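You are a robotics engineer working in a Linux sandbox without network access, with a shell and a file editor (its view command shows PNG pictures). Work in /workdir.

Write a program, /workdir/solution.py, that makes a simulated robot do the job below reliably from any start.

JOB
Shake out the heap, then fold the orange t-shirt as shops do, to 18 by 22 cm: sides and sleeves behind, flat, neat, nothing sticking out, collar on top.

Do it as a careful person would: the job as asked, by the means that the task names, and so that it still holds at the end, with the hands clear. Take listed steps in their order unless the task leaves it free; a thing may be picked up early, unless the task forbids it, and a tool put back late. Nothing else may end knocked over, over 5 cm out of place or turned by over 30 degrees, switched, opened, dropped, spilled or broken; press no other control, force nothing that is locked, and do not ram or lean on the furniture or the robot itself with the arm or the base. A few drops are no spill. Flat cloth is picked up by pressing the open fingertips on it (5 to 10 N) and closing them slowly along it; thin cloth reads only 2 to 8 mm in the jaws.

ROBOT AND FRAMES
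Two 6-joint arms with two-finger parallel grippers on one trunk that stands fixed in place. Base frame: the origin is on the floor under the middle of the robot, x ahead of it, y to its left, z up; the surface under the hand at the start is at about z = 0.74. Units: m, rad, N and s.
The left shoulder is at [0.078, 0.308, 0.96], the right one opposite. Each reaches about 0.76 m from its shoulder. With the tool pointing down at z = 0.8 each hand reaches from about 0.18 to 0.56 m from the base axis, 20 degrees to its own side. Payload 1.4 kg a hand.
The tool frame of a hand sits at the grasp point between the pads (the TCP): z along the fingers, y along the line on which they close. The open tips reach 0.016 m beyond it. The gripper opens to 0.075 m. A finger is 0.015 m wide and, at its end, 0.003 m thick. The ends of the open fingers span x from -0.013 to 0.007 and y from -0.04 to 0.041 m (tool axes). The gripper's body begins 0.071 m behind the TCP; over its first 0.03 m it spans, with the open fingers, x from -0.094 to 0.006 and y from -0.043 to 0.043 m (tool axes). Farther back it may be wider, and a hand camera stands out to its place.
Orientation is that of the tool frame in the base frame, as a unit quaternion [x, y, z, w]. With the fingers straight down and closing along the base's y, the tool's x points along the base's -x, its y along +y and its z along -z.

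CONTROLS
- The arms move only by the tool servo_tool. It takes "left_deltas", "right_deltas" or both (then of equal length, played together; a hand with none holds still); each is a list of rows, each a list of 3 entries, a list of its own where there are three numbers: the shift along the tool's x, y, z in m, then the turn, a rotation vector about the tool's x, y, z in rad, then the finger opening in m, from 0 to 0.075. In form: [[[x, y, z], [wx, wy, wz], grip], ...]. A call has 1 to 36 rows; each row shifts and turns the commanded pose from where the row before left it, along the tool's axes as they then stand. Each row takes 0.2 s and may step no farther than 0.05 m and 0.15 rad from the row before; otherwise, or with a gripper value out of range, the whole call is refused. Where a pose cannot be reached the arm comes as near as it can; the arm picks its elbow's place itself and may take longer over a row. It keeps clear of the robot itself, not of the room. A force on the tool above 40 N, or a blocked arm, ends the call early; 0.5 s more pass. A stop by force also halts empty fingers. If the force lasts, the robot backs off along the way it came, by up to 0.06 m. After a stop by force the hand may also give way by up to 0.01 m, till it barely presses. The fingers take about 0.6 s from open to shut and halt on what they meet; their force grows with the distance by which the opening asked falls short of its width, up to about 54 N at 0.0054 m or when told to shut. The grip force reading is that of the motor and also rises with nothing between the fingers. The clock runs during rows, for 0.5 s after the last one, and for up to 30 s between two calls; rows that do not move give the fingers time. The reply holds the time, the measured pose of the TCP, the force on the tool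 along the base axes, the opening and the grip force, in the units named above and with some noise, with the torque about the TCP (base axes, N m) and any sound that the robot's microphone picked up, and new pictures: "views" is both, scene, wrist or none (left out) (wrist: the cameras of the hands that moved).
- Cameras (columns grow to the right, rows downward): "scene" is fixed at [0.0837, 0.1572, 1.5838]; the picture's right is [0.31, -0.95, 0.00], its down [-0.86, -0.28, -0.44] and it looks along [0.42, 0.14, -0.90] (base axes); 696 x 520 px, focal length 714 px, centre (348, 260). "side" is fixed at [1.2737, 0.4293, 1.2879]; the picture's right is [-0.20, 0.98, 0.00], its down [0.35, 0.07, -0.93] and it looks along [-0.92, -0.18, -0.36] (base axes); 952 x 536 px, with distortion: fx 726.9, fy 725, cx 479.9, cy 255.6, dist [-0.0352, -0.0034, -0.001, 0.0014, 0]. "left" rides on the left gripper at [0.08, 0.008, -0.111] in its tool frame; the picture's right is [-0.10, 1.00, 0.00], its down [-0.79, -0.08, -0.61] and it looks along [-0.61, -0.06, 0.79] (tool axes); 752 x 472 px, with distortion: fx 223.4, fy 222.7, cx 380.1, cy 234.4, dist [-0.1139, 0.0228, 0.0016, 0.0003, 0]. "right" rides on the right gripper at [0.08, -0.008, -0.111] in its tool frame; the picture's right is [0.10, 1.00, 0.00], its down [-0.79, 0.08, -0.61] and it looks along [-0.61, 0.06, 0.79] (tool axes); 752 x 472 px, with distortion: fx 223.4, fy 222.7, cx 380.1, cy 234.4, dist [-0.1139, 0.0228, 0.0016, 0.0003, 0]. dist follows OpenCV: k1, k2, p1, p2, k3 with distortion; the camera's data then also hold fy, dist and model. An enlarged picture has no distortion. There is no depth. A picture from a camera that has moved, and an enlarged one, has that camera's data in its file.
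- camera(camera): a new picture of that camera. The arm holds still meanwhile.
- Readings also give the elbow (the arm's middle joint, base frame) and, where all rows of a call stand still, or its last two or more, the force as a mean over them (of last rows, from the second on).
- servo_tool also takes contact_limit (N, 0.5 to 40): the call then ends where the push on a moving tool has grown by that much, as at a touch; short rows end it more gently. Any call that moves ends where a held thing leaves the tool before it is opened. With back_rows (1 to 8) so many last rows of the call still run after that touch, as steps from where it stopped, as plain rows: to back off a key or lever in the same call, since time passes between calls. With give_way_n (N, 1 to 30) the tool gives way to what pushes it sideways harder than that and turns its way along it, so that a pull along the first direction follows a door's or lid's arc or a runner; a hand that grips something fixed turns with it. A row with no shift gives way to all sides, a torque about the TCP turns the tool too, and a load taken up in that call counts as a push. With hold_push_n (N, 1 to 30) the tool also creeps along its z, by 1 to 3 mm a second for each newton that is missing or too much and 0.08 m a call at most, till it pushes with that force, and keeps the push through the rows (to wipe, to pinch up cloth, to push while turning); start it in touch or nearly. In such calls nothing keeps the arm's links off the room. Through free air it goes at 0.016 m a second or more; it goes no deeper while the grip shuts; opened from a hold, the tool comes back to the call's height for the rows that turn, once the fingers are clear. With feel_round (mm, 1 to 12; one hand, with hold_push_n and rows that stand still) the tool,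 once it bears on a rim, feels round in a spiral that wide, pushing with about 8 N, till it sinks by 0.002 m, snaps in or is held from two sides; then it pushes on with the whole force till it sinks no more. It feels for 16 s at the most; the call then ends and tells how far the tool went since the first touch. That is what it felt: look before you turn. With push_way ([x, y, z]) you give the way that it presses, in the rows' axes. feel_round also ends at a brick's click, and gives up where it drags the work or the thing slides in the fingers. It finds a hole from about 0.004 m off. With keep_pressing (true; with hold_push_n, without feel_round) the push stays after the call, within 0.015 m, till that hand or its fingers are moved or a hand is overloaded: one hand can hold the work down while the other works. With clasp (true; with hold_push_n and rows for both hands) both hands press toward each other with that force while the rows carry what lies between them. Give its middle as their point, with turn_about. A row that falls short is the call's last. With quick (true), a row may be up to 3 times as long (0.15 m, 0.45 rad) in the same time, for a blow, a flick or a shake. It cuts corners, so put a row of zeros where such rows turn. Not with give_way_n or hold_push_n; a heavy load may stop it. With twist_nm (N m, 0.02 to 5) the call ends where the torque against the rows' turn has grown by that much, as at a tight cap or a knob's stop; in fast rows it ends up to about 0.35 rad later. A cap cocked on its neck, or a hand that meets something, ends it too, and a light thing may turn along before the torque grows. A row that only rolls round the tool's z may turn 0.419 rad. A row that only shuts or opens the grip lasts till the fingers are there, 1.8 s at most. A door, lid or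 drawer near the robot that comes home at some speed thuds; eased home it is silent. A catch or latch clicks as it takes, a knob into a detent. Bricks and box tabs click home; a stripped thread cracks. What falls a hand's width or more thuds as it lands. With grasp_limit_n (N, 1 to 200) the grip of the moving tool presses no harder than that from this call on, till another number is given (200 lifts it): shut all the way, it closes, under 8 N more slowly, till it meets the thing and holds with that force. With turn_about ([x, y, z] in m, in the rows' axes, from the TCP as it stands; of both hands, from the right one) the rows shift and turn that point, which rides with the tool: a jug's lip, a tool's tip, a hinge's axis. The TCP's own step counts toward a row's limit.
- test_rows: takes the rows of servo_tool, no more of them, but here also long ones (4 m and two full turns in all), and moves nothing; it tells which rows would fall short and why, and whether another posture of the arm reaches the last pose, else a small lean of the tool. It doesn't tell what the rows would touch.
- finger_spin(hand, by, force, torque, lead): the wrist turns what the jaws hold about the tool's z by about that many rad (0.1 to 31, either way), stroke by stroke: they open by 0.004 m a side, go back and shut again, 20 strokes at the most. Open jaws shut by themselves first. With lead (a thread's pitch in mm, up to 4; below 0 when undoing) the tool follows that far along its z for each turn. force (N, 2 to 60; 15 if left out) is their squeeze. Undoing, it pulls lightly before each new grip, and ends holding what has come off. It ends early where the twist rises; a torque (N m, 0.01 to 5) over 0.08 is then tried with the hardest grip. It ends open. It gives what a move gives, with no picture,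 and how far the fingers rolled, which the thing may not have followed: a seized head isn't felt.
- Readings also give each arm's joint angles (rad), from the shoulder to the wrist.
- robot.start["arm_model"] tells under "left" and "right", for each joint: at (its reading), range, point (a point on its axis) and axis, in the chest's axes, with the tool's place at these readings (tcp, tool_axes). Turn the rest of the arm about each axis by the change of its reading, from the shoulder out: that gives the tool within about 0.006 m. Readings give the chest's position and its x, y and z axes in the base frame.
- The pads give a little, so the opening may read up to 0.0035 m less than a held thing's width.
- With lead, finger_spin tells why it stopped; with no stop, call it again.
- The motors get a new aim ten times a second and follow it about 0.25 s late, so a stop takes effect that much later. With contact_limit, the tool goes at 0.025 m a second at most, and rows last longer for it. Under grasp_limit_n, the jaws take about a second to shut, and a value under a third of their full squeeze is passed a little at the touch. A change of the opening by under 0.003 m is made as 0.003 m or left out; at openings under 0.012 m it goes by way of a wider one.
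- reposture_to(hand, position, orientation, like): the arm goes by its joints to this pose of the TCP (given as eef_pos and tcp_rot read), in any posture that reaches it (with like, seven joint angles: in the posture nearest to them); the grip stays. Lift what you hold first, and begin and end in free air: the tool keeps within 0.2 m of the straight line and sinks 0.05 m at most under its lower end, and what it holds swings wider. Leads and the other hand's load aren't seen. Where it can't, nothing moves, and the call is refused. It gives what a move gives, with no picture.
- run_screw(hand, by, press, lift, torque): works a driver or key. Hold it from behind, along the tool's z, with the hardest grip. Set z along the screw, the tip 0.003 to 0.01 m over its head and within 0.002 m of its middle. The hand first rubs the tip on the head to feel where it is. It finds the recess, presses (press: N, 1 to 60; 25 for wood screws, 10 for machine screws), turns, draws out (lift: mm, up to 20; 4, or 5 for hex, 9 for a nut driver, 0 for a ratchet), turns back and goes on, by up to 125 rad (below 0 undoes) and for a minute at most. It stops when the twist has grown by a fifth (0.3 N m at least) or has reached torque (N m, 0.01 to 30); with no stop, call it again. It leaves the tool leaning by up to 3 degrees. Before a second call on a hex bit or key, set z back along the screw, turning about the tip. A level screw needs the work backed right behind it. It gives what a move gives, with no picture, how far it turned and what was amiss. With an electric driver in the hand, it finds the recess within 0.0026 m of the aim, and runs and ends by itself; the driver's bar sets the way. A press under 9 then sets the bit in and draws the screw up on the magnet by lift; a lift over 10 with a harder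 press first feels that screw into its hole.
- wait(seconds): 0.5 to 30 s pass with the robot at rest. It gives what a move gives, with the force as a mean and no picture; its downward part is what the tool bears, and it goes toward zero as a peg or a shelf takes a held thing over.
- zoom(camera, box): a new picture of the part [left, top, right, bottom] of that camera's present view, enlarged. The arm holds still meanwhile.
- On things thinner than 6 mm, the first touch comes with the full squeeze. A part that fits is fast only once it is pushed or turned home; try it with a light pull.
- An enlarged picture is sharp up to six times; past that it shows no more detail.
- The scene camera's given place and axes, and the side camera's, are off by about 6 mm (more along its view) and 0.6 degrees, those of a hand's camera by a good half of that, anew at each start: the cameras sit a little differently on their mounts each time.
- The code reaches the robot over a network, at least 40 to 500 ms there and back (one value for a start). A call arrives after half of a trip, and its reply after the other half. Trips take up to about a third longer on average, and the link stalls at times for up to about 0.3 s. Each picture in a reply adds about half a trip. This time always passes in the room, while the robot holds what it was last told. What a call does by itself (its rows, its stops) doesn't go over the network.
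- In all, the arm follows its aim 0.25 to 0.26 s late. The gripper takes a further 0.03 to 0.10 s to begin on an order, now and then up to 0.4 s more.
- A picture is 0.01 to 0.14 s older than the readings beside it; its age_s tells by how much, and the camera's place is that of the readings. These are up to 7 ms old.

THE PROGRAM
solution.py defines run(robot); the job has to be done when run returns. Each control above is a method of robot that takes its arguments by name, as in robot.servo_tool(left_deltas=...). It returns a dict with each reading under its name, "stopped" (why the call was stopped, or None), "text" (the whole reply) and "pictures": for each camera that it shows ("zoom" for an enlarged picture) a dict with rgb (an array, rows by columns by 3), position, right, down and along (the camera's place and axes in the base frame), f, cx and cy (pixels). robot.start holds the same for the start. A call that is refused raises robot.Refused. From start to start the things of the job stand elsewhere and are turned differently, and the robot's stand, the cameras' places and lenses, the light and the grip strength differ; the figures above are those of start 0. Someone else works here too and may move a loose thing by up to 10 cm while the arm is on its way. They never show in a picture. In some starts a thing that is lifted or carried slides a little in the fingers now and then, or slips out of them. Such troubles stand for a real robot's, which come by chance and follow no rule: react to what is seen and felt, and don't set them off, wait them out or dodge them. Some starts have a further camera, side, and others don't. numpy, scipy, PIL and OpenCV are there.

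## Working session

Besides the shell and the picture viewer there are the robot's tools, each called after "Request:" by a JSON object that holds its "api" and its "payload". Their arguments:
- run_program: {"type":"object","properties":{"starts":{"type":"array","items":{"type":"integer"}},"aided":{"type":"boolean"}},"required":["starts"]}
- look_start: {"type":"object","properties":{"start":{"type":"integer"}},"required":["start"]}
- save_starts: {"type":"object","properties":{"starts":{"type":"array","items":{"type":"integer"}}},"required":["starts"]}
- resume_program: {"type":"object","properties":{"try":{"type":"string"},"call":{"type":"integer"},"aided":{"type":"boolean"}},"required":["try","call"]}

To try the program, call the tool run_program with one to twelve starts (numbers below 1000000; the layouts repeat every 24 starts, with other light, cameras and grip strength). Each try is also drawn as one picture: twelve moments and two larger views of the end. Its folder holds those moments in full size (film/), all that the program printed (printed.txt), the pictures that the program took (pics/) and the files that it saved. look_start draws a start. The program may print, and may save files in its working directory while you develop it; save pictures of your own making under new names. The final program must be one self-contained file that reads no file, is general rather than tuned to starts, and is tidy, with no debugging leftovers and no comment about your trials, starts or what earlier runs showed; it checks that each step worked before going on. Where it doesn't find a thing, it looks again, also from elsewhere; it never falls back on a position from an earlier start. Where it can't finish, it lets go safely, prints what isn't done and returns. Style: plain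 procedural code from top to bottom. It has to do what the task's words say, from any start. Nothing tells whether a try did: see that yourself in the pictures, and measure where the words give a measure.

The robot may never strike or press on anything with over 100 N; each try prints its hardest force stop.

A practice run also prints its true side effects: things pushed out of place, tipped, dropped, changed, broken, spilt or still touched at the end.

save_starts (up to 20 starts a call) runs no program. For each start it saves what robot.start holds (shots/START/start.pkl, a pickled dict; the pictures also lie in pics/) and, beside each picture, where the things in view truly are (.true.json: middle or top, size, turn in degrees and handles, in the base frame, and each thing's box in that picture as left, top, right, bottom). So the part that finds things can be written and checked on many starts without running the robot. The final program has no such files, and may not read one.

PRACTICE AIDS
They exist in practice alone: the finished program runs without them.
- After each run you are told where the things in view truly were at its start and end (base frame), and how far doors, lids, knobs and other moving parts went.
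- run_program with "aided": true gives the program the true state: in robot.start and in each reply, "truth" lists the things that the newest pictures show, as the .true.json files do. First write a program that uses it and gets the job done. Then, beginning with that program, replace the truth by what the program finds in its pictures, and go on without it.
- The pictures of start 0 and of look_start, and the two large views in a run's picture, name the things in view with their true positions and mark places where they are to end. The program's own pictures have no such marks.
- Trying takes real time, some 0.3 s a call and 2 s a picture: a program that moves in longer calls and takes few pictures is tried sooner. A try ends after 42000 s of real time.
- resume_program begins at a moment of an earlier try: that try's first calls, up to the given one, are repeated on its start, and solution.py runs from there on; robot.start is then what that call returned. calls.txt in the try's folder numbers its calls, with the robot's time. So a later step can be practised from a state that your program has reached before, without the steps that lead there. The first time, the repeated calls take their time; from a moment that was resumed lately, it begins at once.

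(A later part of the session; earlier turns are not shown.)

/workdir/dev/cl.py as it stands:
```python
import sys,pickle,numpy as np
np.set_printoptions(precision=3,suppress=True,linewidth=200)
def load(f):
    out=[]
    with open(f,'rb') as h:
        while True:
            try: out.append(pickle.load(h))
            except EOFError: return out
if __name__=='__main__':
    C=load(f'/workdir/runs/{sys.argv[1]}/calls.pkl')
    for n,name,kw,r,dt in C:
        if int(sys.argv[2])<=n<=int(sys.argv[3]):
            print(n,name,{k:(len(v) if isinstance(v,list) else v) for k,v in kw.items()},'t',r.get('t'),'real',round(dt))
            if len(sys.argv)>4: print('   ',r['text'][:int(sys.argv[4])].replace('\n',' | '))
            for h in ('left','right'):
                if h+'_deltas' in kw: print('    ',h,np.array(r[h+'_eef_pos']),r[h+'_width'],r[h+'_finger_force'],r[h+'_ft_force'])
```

View /workdir/view/a.png

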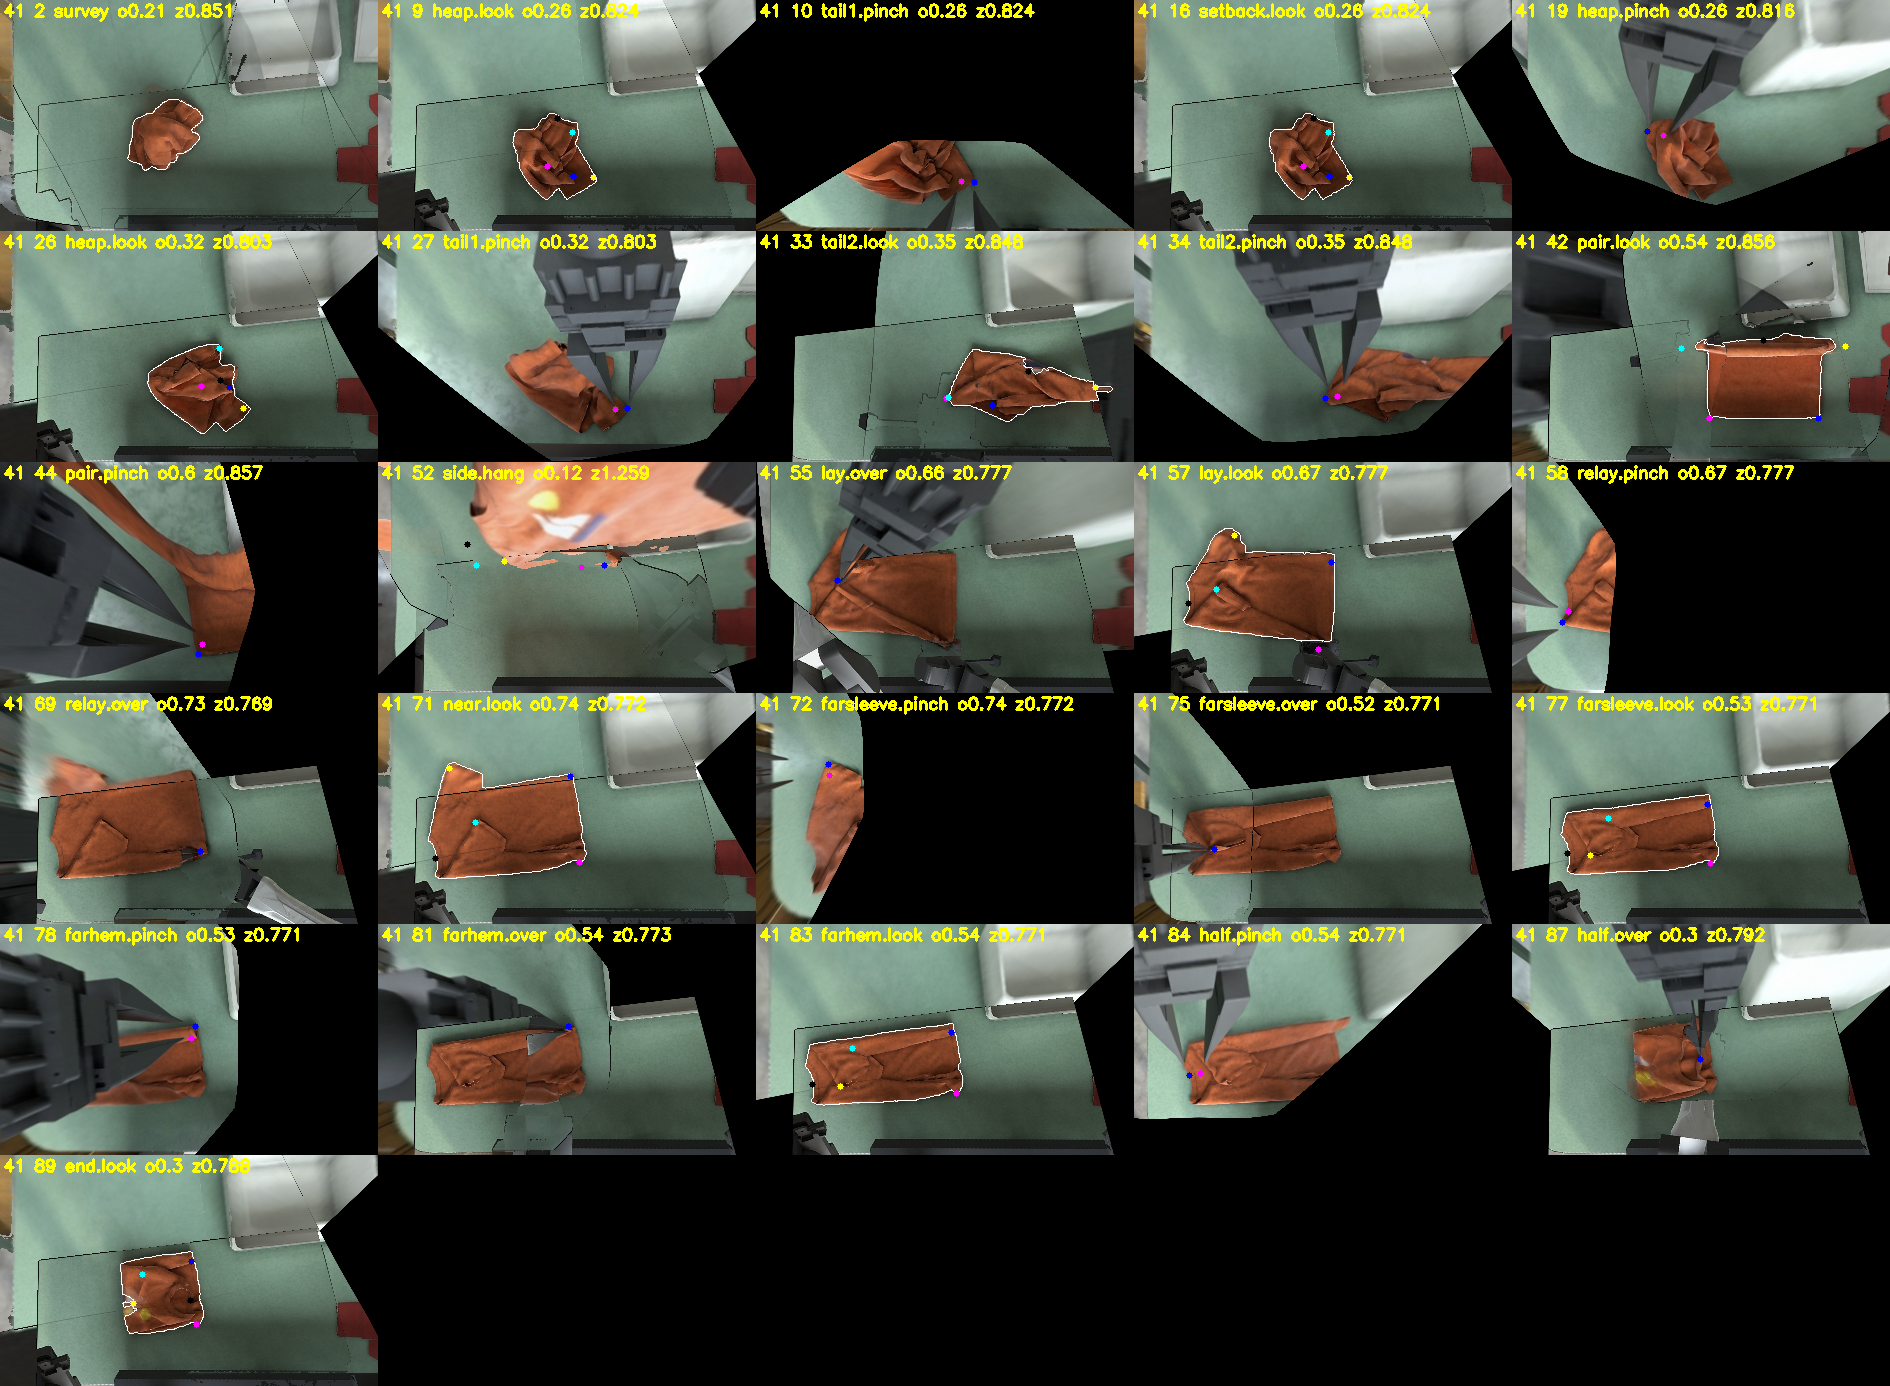

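```bash
cd /workdir/dev; python snaps.py a.png 6 0.9 '010_start*' 'pair.look|toggle.look' 0.1 0.62 -0.28 0.42; grep -h "pair [-0-9]" /workdir/runs/010_*/log.txt | cut -c1-40
```

```text
[36 t95.5] pair 1 4 0.4496 [ 0.368  0.20
[64 t167.1] pair 1 4 0.4325 [ 0.372  0.1
[39 t94.5] pair 0 2 0.5087 [ 0.431  0.31
[48 t121.1] pair 3 2 0.4656 [ 0.227  0.2
[76 t197.3] pair 3 2 0.4474 [ 0.219  0.2
[36 t96.4] pair 0 2 0.5089 [ 0.436  0.31
[46 t121.7] pair 3 2 0.494 [ 0.236  0.22
[76 t208.5] pair 3 2 0.505 [ 0.239  0.23
[40 t102.3] pair 0 4 0.4575 [ 0.441  0.2
[68 t177.8] pair 0 4 0.4549 [ 0.388  0.2
[42 t116.3] pair 2 3 0.4906 [ 0.227 -0.0
[26 t68.4] pair 1 3 0.5076 [ 0.414  0.11
[47 t129.9] pair 1 3 0.4757 [ 0.38   0.1
[78 t206.8] pair 1 3 0.487 [ 0.368  0.09
[26 t64.4] pair 1 3 0.5144 [ 0.411  0.10
[38 t90.7] pair 2 3 0.5309 [ 0.268 -0.07
[25 t82.2] pair 2 3 0.4957 [ 0.225 -0.08
[26 t74.2] pair 1 3 0.448 [ 0.45   0.18 
[33 t90.1] pair 2 3 0.3829 [ 0.241 -0.05
```

View /workdir/view/a.png

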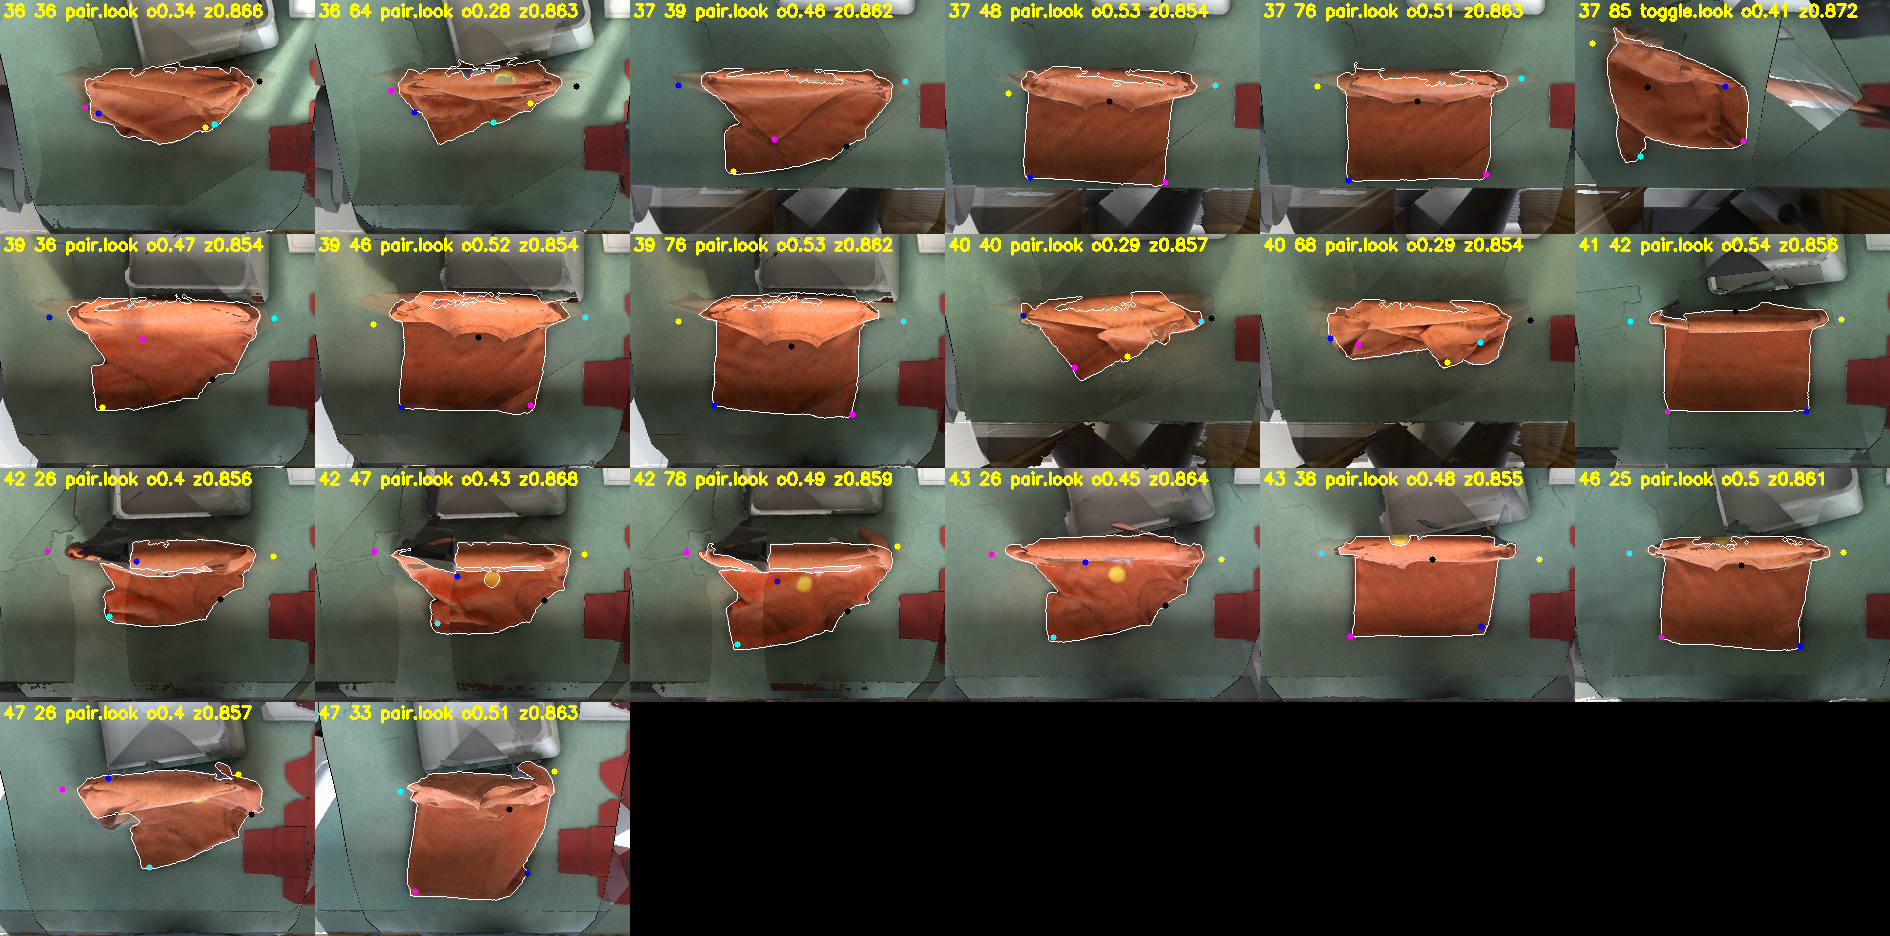

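```bash
cd /workdir/dev; python cl.py 010_start41 27 40 | cut -c1-200; python cl.py 010_start41 29 29 1500;  python cl.py 010_start41 58 70 | cut -c1-200
```

```text
27 servo_tool {'views': 'wrist', 'right_deltas': 17} t 74.4 real 10
     right [0.255 0.085 0.812] 0.0319 0.1 [-0.6, -2.3, 1.4]
28 servo_tool {'views': 'none', 'right_deltas': 3} t 76.2 real 28
     right [0.252 0.092 0.764] 0.0319 0.1 [-1.6, -2.0, 6.0]
29 servo_tool {'views': 'none', 'right_deltas': 1} t 82.1 real 271
     right [0.252 0.097 0.764] 0.003 5.4 [0.6, -0.9, 5.6]
30 servo_tool {'views': 'none', 'left_deltas': 23, 'right_deltas': 23} t 87.5 real 180
     left [0.33  0.558 1.101] 0.0 34.4 [-0.6, -1.6, -1.9]
     right [0.335 0.144 1.322] 0.0019 51.0 [-0.1, -0.7, -2.4]
31 servo_tool {'views': 'none', 'quick': True, 'right_deltas': 4} t 89.2 real 56
     right [0.335 0.143 1.329] 0.0019 50.9 [-0.9, -2.5, -3.1]
32 servo_tool {'views': 'none', 'right_deltas': 16} t 93.3 real 146
     right [ 0.312 -0.196  0.857] 0.0019 51.0 [1.6, 1.1, 0.8]
33 servo_tool {'views': 'both', 'left_deltas': 7} t 95.6 real 92
     left [0.315 0.296 0.983] 0.0 34.8 [-1.2, 0.5, 0.6]
34 servo_tool {'views': 'wrist', 'left_deltas': 15} t 100.4 real 180
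     left [0.293 0.208 0.813] 0.0331 0.1 [0.3, 1.0, 0.6]
35 servo_tool {'views': 'none', 'left_deltas': 3} t 102.7 real 80
     left [0.287 0.22  0.762] 0.0308 0.5 [-0.1, 2.1, 10.9]
36 servo_tool {'views': 'none', 'left_deltas': 1} t 103.9 real 62
     left [0.288 0.216 0.762] 0.003 51.1 [-1.5, -0.7, 9.7]
37 servo_tool {'views': 'none', 'left_deltas': 16, 'right_deltas': 16} t 108.0 real 158
     left [0.3   0.271 1.2  ] 0.0027 50.9 [-1.0, 0.8, -4.6]
     right [ 0.302 -0.148  1.194] 0.0019 50.9 [0.0, -1.4, -3.0]
38 servo_tool {'views': 'none', 'left_deltas': 1, 'right_deltas': 1} t 109.1 real 44
     left [0.301 0.286 1.201] 0.0027 51.0 [0.9, -1.6, 1.1]
     right [ 0.301 -0.162  1.195] 0.0019 51.1 [-0.4, 2.1, 2.7]
39 servo_tool {'views': 'none', 'left_deltas': 1, 'right_deltas': 1} t 110.2 real 33
     left [0.299 0.298 1.199] 0.0027 50.9 [-0.4, -2.1, -0.1]
     right [ 0.301 -0.173  1.196] 0.0019 51.4 [0.6, 2.0, -0.2]
40 servo_tool {'views': 'none', 'left_deltas': 1, 'right_deltas': 1} t 111.2 real 40
     left [0.299 0.308 1.198] 0.0027 50.6 [-0.9, -3.3, -2.2]
     right [ 0.303 -0.182  1.197] 0.0019 51.3 [-0.6, 3.1, -0.5]
29 servo_tool {'views': 'none', 'right_deltas': 1} t 82.1 real 271
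    t: 82.1 | left_eef_pos: [0.3001, 0.438, 1.1503] | left_tcp_rot: [-0.12, 0.959, 0.093, 0.241] | left_ft_force: [-1.2, -0.6, -0.8] | left_mean force: [-0.72, -0.58, -1.33] | left_wrist_torque: [0.03, -0.03, -0.02] | left_width: 0.0 | left_finger_force: 34.7 | left_joint angles: [-0.483, -0.091, 0.0, 1.232, 1.477, 1.574, -0.236] | left_elbow: [0.056, 0.2982, 1.223] | right_eef_pos: [0.2519, 0.0966, 0.7637] | right_tcp_rot: [-0.013, 0.997, 0.004, -0.08] | right_ft_force: [0.6, -0.9, 5.6] | right_mean force: [-0.19, -0.72, 5.7] | right_wrist_torque: [-0.01, -0.04, 0.0] | right_width: 0.003 | right_finger_force: 5.4 | right_joint angles: [0.986, 1.049, 0.0, 1.159, 1.019, 1.433, 0.956] | right_elbow: [0.1969, -0.0921, 1.092] | right joints allow a turn about the tool's z of: [1.047, -3.142] | chest position: [0.0, 0.0001, 0.96] | chest axes: [[1.0, 0.0, 0.0], [0.0, 1.0, 0.0], [0.0, 0.0, 1.0]]
     right [0.252 0.097 0.764] 0.003 5.4 [0.6, -0.9, 5.6]
58 servo_tool {'views': 'wrist', 'left_deltas': 13} t 160.7 real 60
     left [0.311 0.622 0.817] 0.0422 0.0 [1.3, 3.3, 0.4]
59 servo_tool {'views': 'none', 'left_deltas': 4} t 162.6 real 30
     left [0.31  0.622 0.76 ] 0.0418 0.0 [-1.4, -0.3, 4.5]
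60 servo_tool {'views': 'none', 'left_deltas': 1} t 168.5 real 119
     left [0.314 0.622 0.76 ] 0.0038 7.5 [-0.9, -0.3, 5.1]
61 servo_tool {'views': 'none', 'left_deltas': 9, 'right_deltas': 9} t 171.3 real 63
     left [0.416 0.545 1.087] 0.0038 6.9 [-5.8, -3.4, -6.0]
     right [0.402 0.18  1.116] 0.003 17.2 [-2.7, -3.9, -4.5]
62 servo_tool {'views': 'none', 'left_deltas': 1, 'right_deltas': 1} t 172.4 real 26
     left [0.418 0.557 1.086] 0.0038 6.9 [2.6, 0.5, 1.7]
     right [0.401 0.166 1.12 ] 0.003 16.3 [3.1, 4.6, 2.9]
63 servo_tool {'views': 'none', 'left_deltas': 1, 'right_deltas': 1} t 173.5 real 20
     left [0.418 0.569 1.085] 0.0038 6.9 [-2.3, -2.6, -2.8]
     right [0.399 0.154 1.123] 0.003 16.7 [3.0, 4.3, 2.6]
64 servo_tool {'views': 'none', 'left_deltas': 1, 'right_deltas': 1} t 174.5 real 22
     left [0.42  0.578 1.08 ] 0.0038 7.2 [-0.1, -1.9, 1.4]
     right [0.396 0.146 1.125] 0.003 16.9 [2.8, 6.2, 2.9]
65 servo_tool {'views': 'none', 'quick': True, 'left_deltas': 4, 'right_deltas': 4} t 176.2 real 42
     left [0.423 0.576 1.087] 0.0038 7.8 [-2.9, -4.5, -1.2]
     right [0.397 0.144 1.128] 0.003 16.4 [-2.9, -1.3, -2.3]
66 servo_tool {'views': 'none', 'left_deltas': 5, 'right_deltas': 5} t 178.2 real 47
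     left [0.607 0.638 1.102] 0.0038 7.1 [-7.3, -6.3, -4.2]
     right [0.489 0.221 1.145] 0.003 16.8 [-4.6, -4.9, -3.2]
67 servo_tool {'views': 'none', 'left_deltas': 15, 'right_deltas': 15} t 182.0 real 90
     left [0.27  0.63  0.764] 0.0038 6.9 [1.2, 1.5, 0.0]
     right [0.243 0.217 0.77 ] 0.003 16.6 [-0.3, -0.1, 1.3]
68 servo_tool {'views': 'none', 'left_deltas': 4} t 183.9 real 50
     left [0.271 0.633 0.881] 0.0395 0.0 [0.0, 1.2, -0.6]
69 servo_tool {'views': 'both', 'right_deltas': 6} t 186.0 real 56
     right [0.306 0.202 0.773] 0.003 16.4 [-3.1, -6.8, 0.6]
70 servo_tool {'views': 'none', 'right_deltas': 3} t 188.1 real 43
     right [0.336 0.201 0.81 ] 0.0448 0.0 [-4.1, -6.8, 0.5]
```

```bash
cd /workdir/dev; cat > /tmp/a.py <<'E'
import sys,glob,numpy as np
sys.path.insert(0,'/workdir/dev')
from cl import load
for run in sorted(glob.glob('/workdir/runs/010_*')+glob.glob('/workdir/runs/008_*')):
    try: C=load(run+'/calls.pkl')
    except Exception as e: continue
    for i in range(1,len(C)-2):
        n,name,kw,r,dt=C[i]
        if name!='servo_tool': continue
        for h in ('left','right'):
            d=kw.get(h+'_deltas')
            p=C[i-1][3]
            if d and d[-1][2]==0 and p.get(h+'_width',0)>0.02 and r[h+'_eef_pos'][2]<0.8:
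                print(run[-11:],n,h[0],'rows',len(d),'dt %.1f'%(r['t']-p['t']),'w0 %.3f'%p[h+'_width'],'Fz %.1f'%p[h+'_ft_force'][2],'z %.3f'%p[h+'_eef_pos'][2],'w',r[h+'_width'],r[h+'_finger_force'],'|',C[i+1][3].get(h+'_width'),C[i+1][3].get(h+'_finger_force'),'|',C[i+2][3].get(h+'_width'),C[i+2][3].get(h+'_finger_force'), {k:v for k,v in kw.items() if 'delta' not in k and k!='views'})
E
python /tmp/a.py | tail -90
```

```text
008_start29 12 r rows 1 dt 1.2 w0 0.033 Fz 4.2 z 0.759 w 0.0027 54.1 | 0.0027 54.3 | 0.0027 54.1 {}
008_start29 19 l rows 1 dt 1.2 w0 0.036 Fz 11.8 z 0.756 w 0.0023 53.6 | 0.0023 53.8 | 0.0023 54.0 {}
008_start29 34 l rows 1 dt 1.2 w0 0.035 Fz 25.2 z 0.757 w 0.0 38.4 | 0.0486 0.1 | 0.0296 0.0 {}
008_start29 39 r rows 1 dt 1.3 w0 0.035 Fz 7.6 z 0.760 w 0.0027 53.6 | 0.0027 54.0 | 0.0027 53.9 {}
008_start29 46 l rows 1 dt 1.2 w0 0.035 Fz 10.9 z 0.757 w 0.0027 53.6 | 0.0023 54.1 | 0.0023 54.0 {}
008_start29 61 r rows 1 dt 1.7 w0 0.035 Fz 4.9 z 0.762 w 0.003 54.1 | 0.003 53.9 | 0.003 54.3 {}
008_start29 77 l rows 1 dt 2.2 w0 0.035 Fz 10.8 z 0.759 w 0.003 53.5 | 0.0027 54.1 | 0.0027 53.6 {}
008_start29 77 r rows 1 dt 2.2 w0 0.035 Fz 4.7 z 0.762 w 0.003 54.1 | 0.003 53.8 | 0.003 54.7 {}
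008_start29 85 l rows 1 dt 5.8 w0 0.035 Fz 6.0 z 0.761 w 0.0042 10.4 | 0.0042 10.6 | 0.03 0.1 {}
008_start29 85 r rows 1 dt 5.8 w0 0.034 Fz 3.3 z 0.759 w 0.0042 9.6 | 0.0042 9.2 | 0.03 0.1 {}
008_start29 91 l rows 1 dt 5.8 w0 0.033 Fz 7.9 z 0.759 w 0.0061 9.1 | 0.0057 6.8 | 0.0296 0.1 {}
008_start30 12 r rows 1 dt 1.9 w0 0.045 Fz 4.6 z 0.764 w 0.0042 60.2 | 0.0039 59.9 | 0.0039 60.2 {}
008_start30 19 l rows 1 dt 1.7 w0 0.046 Fz 14.0 z 0.760 w 0.0042 60.4 | 0.0042 60.1 | 0.0042 60.0 {}
008_start30 33 l rows 1 dt 1.3 w0 0.044 Fz 7.4 z 0.757 w 0.0015 60.0 | 0.0009 60.1 | 0.0009 59.8 {}
008_start30 49 r rows 1 dt 1.3 w0 0.044 Fz 5.9 z 0.766 w 0.003 60.4 | 0.003 60.0 | 0.003 60.0 {}
008_start30 64 l rows 1 dt 1.9 w0 0.044 Fz 12.9 z 0.759 w 0.0039 59.6 | 0.0039 60.8 | 0.03 0.0 {}
008_start30 64 r rows 1 dt 1.9 w0 0.044 Fz 7.6 z 0.766 w 0.0021 59.9 | 0.0021 60.2 | 0.0303 0.2 {}
008_start30 70 l rows 1 dt 1.1 w0 0.046 Fz 7.7 z 0.757 w 0.0021 60.5 | 0.0021 60.0 | 0.03 0.0 {}
010_start36 23 r rows 1 dt 1.1 w0 0.032 Fz 10.4 z 0.761 w 0.0036 53.0 | 0.0029 53.5 | 0.0029 53.1 {}
010_start36 30 l rows 1 dt 5.7 w0 0.033 Fz 9.8 z 0.759 w 0.0029 8.2 | 0.0029 7.0 | 0.0029 6.8 {}
010_start36 44 l rows 1 dt 5.6 w0 0.041 Fz 8.4 z 0.758 w 0.0046 16.2 | 0.0043 13.7 | 0.0043 14.4 {}
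010_start36 52 r rows 1 dt 1.1 w0 0.032 Fz 10.0 z 0.760 w 0.0029 52.7 | 0.0029 53.4 | 0.0029 52.6 {}
010_start36 59 l rows 1 dt 1.1 w0 0.032 Fz 9.1 z 0.758 w 0.0031 52.7 | 0.0031 52.9 | 0.0031 53.1 {}
010_start37 4 l rows 1 dt 2.4 w0 0.075 Fz 0.7 z 0.802 w 0.009 57.7 | 0.0086 58.2 | 0.0086 57.9 {}
010_start37 18 l rows 1 dt 2.0 w0 0.041 Fz 11.4 z 0.765 w 0.0043 58.1 | 0.0043 58.2 | 0.0043 58.4 {}
010_start37 26 r rows 1 dt 5.6 w0 0.033 Fz 8.2 z 0.771 w 0.0031 8.3 | 0.0027 7.4 | 0.0027 6.8 {}
010_start37 33 l rows 1 dt 1.0 w0 0.032 Fz 6.5 z 0.758 w 0.002 58.3 | 0.002 57.8 | 0.002 58.1 {}
010_start37 43 l rows 1 dt 5.6 w0 0.028 Fz 9.8 z 0.756 w 0.0023 24.8 | 0.0023 24.3 | 0.0023 24.1 {}
010_start37 57 l rows 1 dt 1.0 w0 0.041 Fz 7.5 z 0.759 w 0.0039 58.1 | 0.0035 58.0 | 0.0035 58.2 {}
010_start37 65 r rows 1 dt 5.6 w0 0.032 Fz 9.8 z 0.758 w 0.0039 10.2 | 0.0035 6.8 | 0.0035 7.4 {}
010_start37 72 l rows 1 dt 5.6 w0 0.032 Fz 5.9 z 0.759 w 0.0043 13.7 | 0.0039 11.0 | 0.0039 11.4 {}
010_start37 80 r rows 1 dt 1.0 w0 0.027 Fz 8.4 z 0.769 w 0.0027 57.7 | 0.0023 57.8 | 0.0023 58.2 {}
010_start37 89 l rows 1 dt 5.6 w0 0.028 Fz 13.7 z 0.755 w 0.0023 29.3 | 0.0023 28.1 | 0.0023 29.1 {}
010_start37 89 r rows 1 dt 5.6 w0 0.029 Fz 9.0 z 0.762 w 0.0023 24.8 | 0.0023 24.5 | 0.0023 24.7 {}
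010_start39 23 r rows 1 dt 1.8 w0 0.033 Fz 9.8 z 0.771 w 0.0017 58.8 | 0.0015 59.3 | 0.0015 59.1 {}
010_start39 30 l rows 1 dt 5.8 w0 0.032 Fz 8.0 z 0.761 w 0.0032 7.0 | 0.0017 59.1 | 0.0017 59.1 {}
010_start39 40 l rows 1 dt 1.6 w0 0.028 Fz 12.3 z 0.756 w 0.0019 58.5 | 0.0019 59.0 | 0.0019 58.9 {}
010_start39 55 l rows 1 dt 5.8 w0 0.041 Fz 9.0 z 0.762 w 0.0039 14.1 | 0.0036 13.1 | 0.0036 12.4 {}
010_start39 63 r rows 1 dt 5.8 w0 0.032 Fz 3.9 z 0.759 w 0.0026 7.4 | 0.0026 7.0 | 0.0026 7.6 {}
010_start39 70 l rows 1 dt 5.7 w0 0.033 Fz 9.9 z 0.760 w 0.0027 11.5 | 0.0026 11.0 | 0.0026 11.3 {}
010_start40 4 l rows 1 dt 2.5 w0 0.075 Fz 1.7 z 0.801 w 0.009 53.6 | 0.0085 53.8 | 0.0085 53.5 {}
010_start40 18 l rows 1 dt 2.1 w0 0.041 Fz 15.0 z 0.767 w 0.0045 54.1 | 0.0043 53.8 | 0.0043 53.7 {}
010_start40 26 r rows 1 dt 1.7 w0 0.032 Fz 5.8 z 0.763 w 0.0022 53.5 | 0.002 54.2 | 0.002 54.0 {}
010_start40 33 l rows 1 dt 5.7 w0 0.032 Fz 7.1 z 0.760 w 0.0028 8.1 | 0.0027 7.1 | 0.0027 6.5 {}
010_start40 48 l rows 1 dt 5.7 w0 0.041 Fz 5.0 z 0.758 w 0.0034 16.1 | 0.0032 15.5 | 0.0032 15.4 {}
010_start40 56 r rows 1 dt 1.7 w0 0.032 Fz 7.1 z 0.758 w 0.002 53.8 | 0.0017 54.2 | 0.0017 54.1 {}
010_start40 63 l rows 1 dt 5.8 w0 0.032 Fz 9.8 z 0.758 w 0.0035 7.6 | 0.0018 53.9 | 0.0018 53.8 {}
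010_start41 4 l rows 1 dt 2.6 w0 0.075 Fz 2.2 z 0.800 w 0.0091 51.2 | 0.0087 50.1 | 0.0087 50.2 {}
010_start41 12 r rows 1 dt 1.3 w0 0.032 Fz 0.2 z 0.791 w 0.0 39.0 | 0.0 39.3 | 0.0422 0.0 {}
010_start41 21 l rows 1 dt 5.9 w0 0.041 Fz 14.5 z 0.767 w 0.0068 16.5 | 0.0065 13.8 | 0.0065 13.9 {}
010_start41 29 r rows 1 dt 5.9 w0 0.032 Fz 6.0 z 0.764 w 0.003 5.4 | 0.0019 51.0 | 0.0019 50.9 {}
010_start41 36 l rows 1 dt 1.2 w0 0.031 Fz 10.9 z 0.762 w 0.003 51.1 | 0.0027 50.9 | 0.0027 51.0 {}
010_start41 46 r rows 1 dt 6.0 w0 0.026 Fz 7.8 z 0.765 w 0.0034 18.7 | 0.003 17.7 | 0.003 17.2 {}
010_start41 60 l rows 1 dt 5.9 w0 0.042 Fz 4.5 z 0.760 w 0.0038 7.5 | 0.0038 6.9 | 0.0038 6.9 {}
010_start41 74 l rows 1 dt 5.9 w0 0.029 Fz 6.3 z 0.757 w 0.003 22.6 | 0.003 21.8 | 0.0448 0.1 {}
010_start41 80 l rows 1 dt 1.7 w0 0.029 Fz 6.7 z 0.759 w 0.0038 51.2 | 0.0038 50.8 | 0.0448 0.1 {}
010_start41 86 l rows 1 dt 1.5 w0 0.040 Fz 6.9 z 0.760 w 0.0023 51.0 | 0.0023 51.1 | 0.0452 0.0 {}
010_start42 4 l rows 1 dt 2.3 w0 0.075 Fz 1.7 z 0.803 w 0.0086 46.1 | 0.0082 44.5 | 0.0082 44.2 {}
010_start42 12 r rows 1 dt 1.7 w0 0.032 Fz 5.4 z 0.762 w 0.002 51.1 | 0.002 50.9 | 0.002 51.4 {}
010_start42 19 l rows 1 dt 5.6 w0 0.032 Fz 12.9 z 0.758 w 0.0039 8.0 | 0.0035 5.8 | 0.0035 5.9 {}
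010_start42 34 r rows 1 dt 2.0 w0 0.031 Fz 6.1 z 0.759 w 0.0031 51.1 | 0.0031 51.3 | 0.0031 51.5 {}
010_start42 41 l rows 1 dt 5.7 w0 0.032 Fz 15.2 z 0.759 w 0.0039 16.1 | 0.0035 14.2 | 0.0035 14.4 {}
010_start42 57 l rows 1 dt 1.1 w0 0.041 Fz 12.5 z 0.768 w 0.002 49.7 | 0.002 49.4 | 0.002 49.5 {}
010_start42 65 r rows 1 dt 5.7 w0 0.031 Fz 6.2 z 0.759 w 0.0035 15.0 | 0.0031 13.8 | 0.0031 14.3 {}
010_start42 72 l rows 1 dt 1.1 w0 0.032 Fz 9.9 z 0.757 w 0.0031 50.7 | 0.0027 50.9 | 0.0027 50.2 {}
010_start43 4 l rows 1 dt 2.6 w0 0.075 Fz 1.0 z 0.803 w 0.0085 48.7 | 0.0081 47.3 | 0.0081 46.3 {}
010_start43 12 r rows 1 dt 1.5 w0 0.032 Fz 6.0 z 0.758 w 0.0025 53.0 | 0.0022 52.2 | 0.0022 53.3 {}
010_start43 19 l rows 1 dt 5.6 w0 0.032 Fz 6.7 z 0.757 w 0.0031 6.2 | 0.0018 53.0 | 0.0018 52.7 {}
010_start43 30 l rows 1 dt 5.6 w0 0.028 Fz 10.9 z 0.759 w 0.002 22.7 | 0.0013 19.6 | 0.0013 19.8 {}
010_start43 42 r rows 1 dt 1.0 w0 0.027 Fz 5.3 z 0.759 w 0.0027 53.1 | 0.0025 53.5 | 0.0025 52.6 {}
010_start43 70 l rows 1 dt 1.4 w0 0.029 Fz 4.9 z 0.764 w 0.0034 47.4 | 0.0032 47.1 | 0.0454 0.0 {}
010_start43 76 l rows 1 dt 5.6 w0 0.029 Fz 6.5 z 0.758 w 0.0031 20.1 | 0.0031 20.1 | 0.045 0.0 {}
010_start46 12 r rows 1 dt 6.0 w0 0.032 Fz 5.7 z 0.769 w 0.0038 13.4 | 0.0034 10.8 | 0.0032 10.8 {}
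010_start46 19 l rows 1 dt 6.0 w0 0.032 Fz 7.5 z 0.759 w 0.0036 13.2 | 0.0036 12.2 | 0.0036 12.4 {}
010_start46 29 r rows 1 dt 1.9 w0 0.028 Fz 8.3 z 0.771 w 0.0028 37.7 | 0.0028 37.6 | 0.0028 37.7 {}
010_start46 55 l rows 1 dt 1.5 w0 0.039 Fz 3.7 z 0.759 w 0.0018 52.3 | 0.0018 52.0 | 0.0448 0.0 {}
010_start46 61 l rows 1 dt 1.5 w0 0.039 Fz 5.5 z 0.760 w 0.003 51.7 | 0.003 52.2 | 0.045 0.0 {}
010_start47 4 l rows 1 dt 1.9 w0 0.075 Fz 1.0 z 0.802 w 0.008 45.4 | 0.0074 42.0 | 0.0074 42.4 {}
010_start47 12 r rows 1 dt 1.1 w0 0.032 Fz 6.1 z 0.767 w 0.0034 54.0 | 0.0033 53.9 | 0.0032 54.1 {}
010_start47 19 l rows 1 dt 5.7 w0 0.032 Fz 5.8 z 0.758 w 0.0038 6.9 | 0.0036 5.9 | 0.0036 5.9 {}
010_start47 30 l rows 1 dt 1.5 w0 0.026 Fz 7.4 z 0.759 w 0.002 54.3 | 0.0019 54.2 | 0.0019 54.5 {}
010_start47 37 r rows 1 dt 5.8 w0 0.028 Fz 7.0 z 0.771 w 0.0027 11.3 | 0.0022 9.1 | 0.0022 9.4 {}
010_start47 51 l rows 1 dt 1.6 w0 0.042 Fz 4.5 z 0.758 w 0.003 54.4 | 0.0029 54.1 | 0.0029 53.9 {}
010_start47 66 l rows 1 dt 1.1 w0 0.029 Fz 5.9 z 0.760 w 0.0018 53.9 | 0.0018 53.9 | 0.0448 0.1 {}
010_start47 72 l rows 1 dt 5.7 w0 0.029 Fz 5.8 z 0.758 w 0.0021 28.1 | 0.0021 28.1 | 0.0451 0.1 {}
010_start47 78 l rows 1 dt 5.8 w0 0.044 Fz 5.7 z 0.759 w 0.0049 5.7 | 0.0033 54.3 | 0.0453 0.1 {}
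```

```bash
cd /workdir/dev; sed -i "s#glob.glob('/workdir/runs/010_\*')+glob.glob('/workdir/runs/008_\*')#glob.glob('/workdir/runs/00[0-8]_*')#" /tmp/a.py; python /tmp/a.py | grep -v "rows 1 " | cut -c1-170 | tail -40; ls /workdir/runs/00[1-6]*/ | head -60; grep -n "opening=0.0\|grip=0\|, 0.0)" exp[234].py | head -20
```

```text
/workdir/runs/002_start1/:
pics

/workdir/runs/004_start0/:
calls.txt
film
film.png
pics
printed.txt
solution.py

/workdir/runs/005_start0/:
calls.txt
film
film.png
pics
printed.txt
solution.py

/workdir/runs/005_start1/:
calls.txt
film
film.png
pics
printed.txt
solution.py

/workdir/runs/005_start2/:
calls.txt
film
film.png
pics
printed.txt
solution.py

/workdir/runs/006_start2/:
calls.txt
film
film.png
pics
printed.txt
solution.py
```

```bash
cd /workdir/runs; head -c 2500 005_start0/calls.txt; echo; head -c 1500 005_start0/printed.txt; grep -n "def pinch" -A22 005_start0/solution.py | head -60; cat 006_start2/printed.txt | cut -c1-200 | head -40
```

```text
1 10.6 s servo_tool
2 14.2 s servo_tool
3 16.0 s servo_tool
4 16.1 s camera
5 16.2 s camera
6 16.4 s camera
7 16.6 s camera
8 16.7 s camera
9 16.9 s camera
10 17.1 s camera
11 17.2 s camera
12 18.9 s servo_tool
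13 20.0 s servo_tool
14 21.9 s servo_tool
15 26.1 s servo_tool
16 27.9 s servo_tool
17 29.2 s servo_tool
18 29.3 s camera
19 29.4 s camera
20 29.6 s camera
21 29.8 s camera
22 32.4 s servo_tool
23 33.4 s servo_tool
24 39.9 s servo_tool
25 42.8 s servo_tool
26 43.0 s camera
27 43.2 s camera
28 43.4 s camera
29 43.5 s camera

   truth {'own_corners': [[0.496, 0.355, 0.741], [0.424, 0.346, 0.741], [0.368, 0.449, 0.741], [0.472, 0.274, 0.741]], 'neck': [0.333, 0.373, 0.745], 'lies_open': 0.2, 'top_z': 0.851, 'centre': [0.417, 0.351, 0.772]}
[] rows 17 t 10.6 real 136.2  
     left [0.417 0.351 0.81 ] err [-0.0041 -0.0019 -0.0009] [-0.    -0.006  0.002] F [-0.2, 0.4, -0.1] 0.0067 24.4
     right [ 0.24 -0.13  1.  ] err [0.0001 0.0001 0.0018] [-0.002  0.002 -0.005] F [-0.9, 0.4, 0.0] 0.0751 0.1
   !! reach left [0.417 0.351 1.   ] -0.014651490686109048 [ 0.1265  0.5505  1.0404  1.5507 -0.      0.1265]
[] rows 14 t 14.2 real 62.8  
     left [0.38 0.1  1.25] err [ 0.0003  0.0024 -0.0035] [0.007 0.025 0.009] F [-2.4, 2.9, -7.3] 0.0067 23.6
[shake] rows 6 t 16.0 real 28.5  
     left [0.38 0.1  1.25] err [ 0.0022  0.003  -0.0056] [0.    0.008 0.008] F [-1.6, 0.8, -3.2] 0.0067 24.2
   truth {'own_corners': [[0.481, 0.104, 1.135], [0.431, 0.072, 1.158], [0.359, 0.134, 0.973], [0.482, 0.081, 1.04]], 'neck': [0.414, 0.072, 1.018], 'lies_open': 0.11, 'top_z': 1.271, 'centre': [0.413, 0.08, 1.139]}
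   truth {'own_corners': [[0.479, 0.107, 1.134], [0.43, 0.073, 1.158], [0.353, 0.137, 0.974], [0.481, 0.088, 1.04]], 'neck': [0.409, 0.078, 1.018], 'lies_open': 0.11, 'top_z': 1.271, 'centre': [0.41, 0.082, 1.139]}
   truth {'own_corners': [[0.479, 0.107, 1.134], [0.431, 0.073, 1.158], [0.353, 0.134, 0.973], [0.477, 0.09, 1.04]], 'neck': [0.415, 0.083, 1.018], 'lies_open': 0.11, 'top_z': 1.271, 'centre': [0.412, 0.091:def pinch(robot,h,xy,R,g=0.05,depth=0.006):
92-    p=np.array([xy[0],xy[1],TABLE])-0.016*R[:,2]
93-    go(robot,{h:(p+[0,0,0.06],R,g)},tag='above',views='wrist')
94-    go(robot,{h:(p+[0,0,0.01],R,g)},{h:(p-[0,0,depth],R,g),'n':2},tag='press',views='wrist')
95-    go(robot,{h:(None,None,0.0),'n':5},tag='close',views='wrist')
96-def run(robot):
97-    s=robot.start; sync(s); n=startno(); x=shirt(s); c=np.array(x['centre'])
98-    if n==1:
99-        go(robot,{'left':([0.2,0.55,0.98],down(1.0),0.075),'right':([0.3,-0.05,0.80],down(0.8),0.075)},views='both')
100-        for h,xy,tilt in (('right',(0.3,-0.05),0),('right',(0.2,0.1),0.3),('right',(0.42,-0.08),0.6),('left',(0.25,0.55),0),('left',(0.62,0.45),0.5)):
101-            R=down(radial(h,xy),tilt); p=np.array([xy[0],xy[1],TABLE])-0.016*R[:,2]
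102-            go(robot,{h:(p+[0,0,0.12],R,0.05)},views='both',tag='above')
103-            for dz in (0.015,0.005,0.0,-0.005,-0.01,-0.015,-0.02): 
104-                r=go(robot,{h:(p+[0,0,dz],R,0.05)},tag=f'dz {dz}',views='wrist' if dz==-0.01 else 'none')
105-            robot.camera(camera='side')
106-            go(robot,{h:(p+[0,0,0.12],R,0.05)})
107-        go(robot,{'left':([0.3,0.3,1.0],down(0,0.6),0.075)},views='both')
108-        print(robot.zoom(camera='left',box=[276,160,476,310])['text'])
109-        return
110-    go(robot,{'left':([c[0],c[1],0.93],down(0),0.075),'right':lookat('right',(0.35,0.1))},{'left':([c[0],c[1],0.81],None,None)},{'left':(None,None,0),'n':3})
111-    if n==0:
112-        go(robot,{'left':([c[0],c[1],1.0],None,None)},{'left':hangpose('left',[0.38,0.1,1.25])})
113-        shake(robot,'left')
[above] rows 6 t 39.6 real 39.1  
     left [0.395 0.295 0.816] err [0.     0.0019 0.004 ] [ 0.006 -0.014 -0.006] F [0.2, 0.6, 0.4] 0.04 0.1
[press] rows 4 t 41.0 real 27.3  
     left [0.395 0.295 0.744] err [0.0009 0.0018 0.0129] [ 0.006 -0.01  -0.004] F [-3.2, 0.3, 5.4] 0.04 0.1
[close] rows 1 t 43.1 real 56.1  
     left [0.395 0.295 0.744] err [0.0014 0.0018 0.0133] [ 0.008 -0.006 -0.004] F [-1.0, -0.2, 6.2] 0.0037 56.0
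[] rows 11 t 45.9 real 94.9  
     left [0.38  0.285 1.18 ] err [-0.0048 -0.0003  0.0006] [0.    0.009 0.008] F [-1.6, -2.5, -3.7] 0.0037 56.1
     right [ 0.38  -0.115  1.18 ] err [ 0.0012  0.0032 -0.0089] [-0.017  0.022 -0.001] F [-2.5, -0.3, -4.0] 0.0037 20.3
   truth {'own_corners': [[0.385, -0.061, 0.846], [0.352, 0.234, 0.839], [0.393, 0.272, 1.17], [0.377, -0.112, 1.16]], 'neck': [0.433, 0.09, 1.054], 'lies_open': 0.21, 'top_z': 1.182, 'centre': [0.384
[shake] rows 4 t 47.6 real 34.4  
     left [0.38  0.285 1.18 ] err [-0.0031  0.      0.0047] [ 0.001 -0.002  0.008] F [-1.2, -2.8, -2.1] 0.0037 55.7
     right [ 0.38  -0.115  1.18 ] err [-0.0002  0.0049 -0.0053] [-0.009  0.007  0.006] F [-1.2, -1.4, -1.8] 0.0037 20.3
   truth {'own_corners': [[0.383, -0.06, 0.85], [0.381, 0.237, 0.842], [0.393, 0.272, 1.174], [0.376, -0.112, 1.164]], 'neck': [0.443, 0.089, 1.06], 'lies_open': 0.21, 'top_z': 1.187, 'centre': [0.39,
   !! reach left [0.21 0.33 1.12] -0.207865601081618 [ 0.6732 -0.4856  1.6412  1.7439 -0.6635  1.1894]
[] rows 22 t 49.4 real 47.5  
     left [0.48  0.33  0.765] err [-0.2163 -0.0149  0.3781] [-0.22  -0.742 -0.566] F [0.9, 0.0, 1.5] 0.0037 56.2
     right [ 0.47  -0.07   0.765] err [-0.2273 -0.0049  0.3616] [ 0.303 -0.427  0.256] F [0.2, -0.2, -2.2] 0.0037 20.6
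   truth {'own_corners': [[0.24, -0.014, 0.794], [0.265, 0.284, 0.799], [0.281, 0.299, 1.131], [0.236, -0.076, 1.114]], 'neck': [0.301, 0.123, 0.997], 'lies_open': 0.19, 'top_z': 1.145, 'centre': [0.2
[] rows 9 t 50.9 real 32.7  
     left [0.4  0.45 1.05] err [-0.1375 -0.1355  0.0929] [-0.036 -0.276 -0.893] F [0.3, -1.1, -0.9] 0.0397 0.1
     right [ 0.35 -0.1   1.05] err [-0.1287 -0.0013  0.1055] [ 0.135 -0.177  0.164] F [1.0, -1.1, -2.2] 0.0397 0.1
   truth {'own_corners': [[0.269, -0.02, 0.742], [0.275, 0.252, 0.743], [0.292, 0.345, 0.754], [0.255, -0.108, 0.749]], 'neck': [0.345, 0.12, 0.743], 'lies_open': 0.29, 'top_z': 0.792, 'centre': [0.27
```

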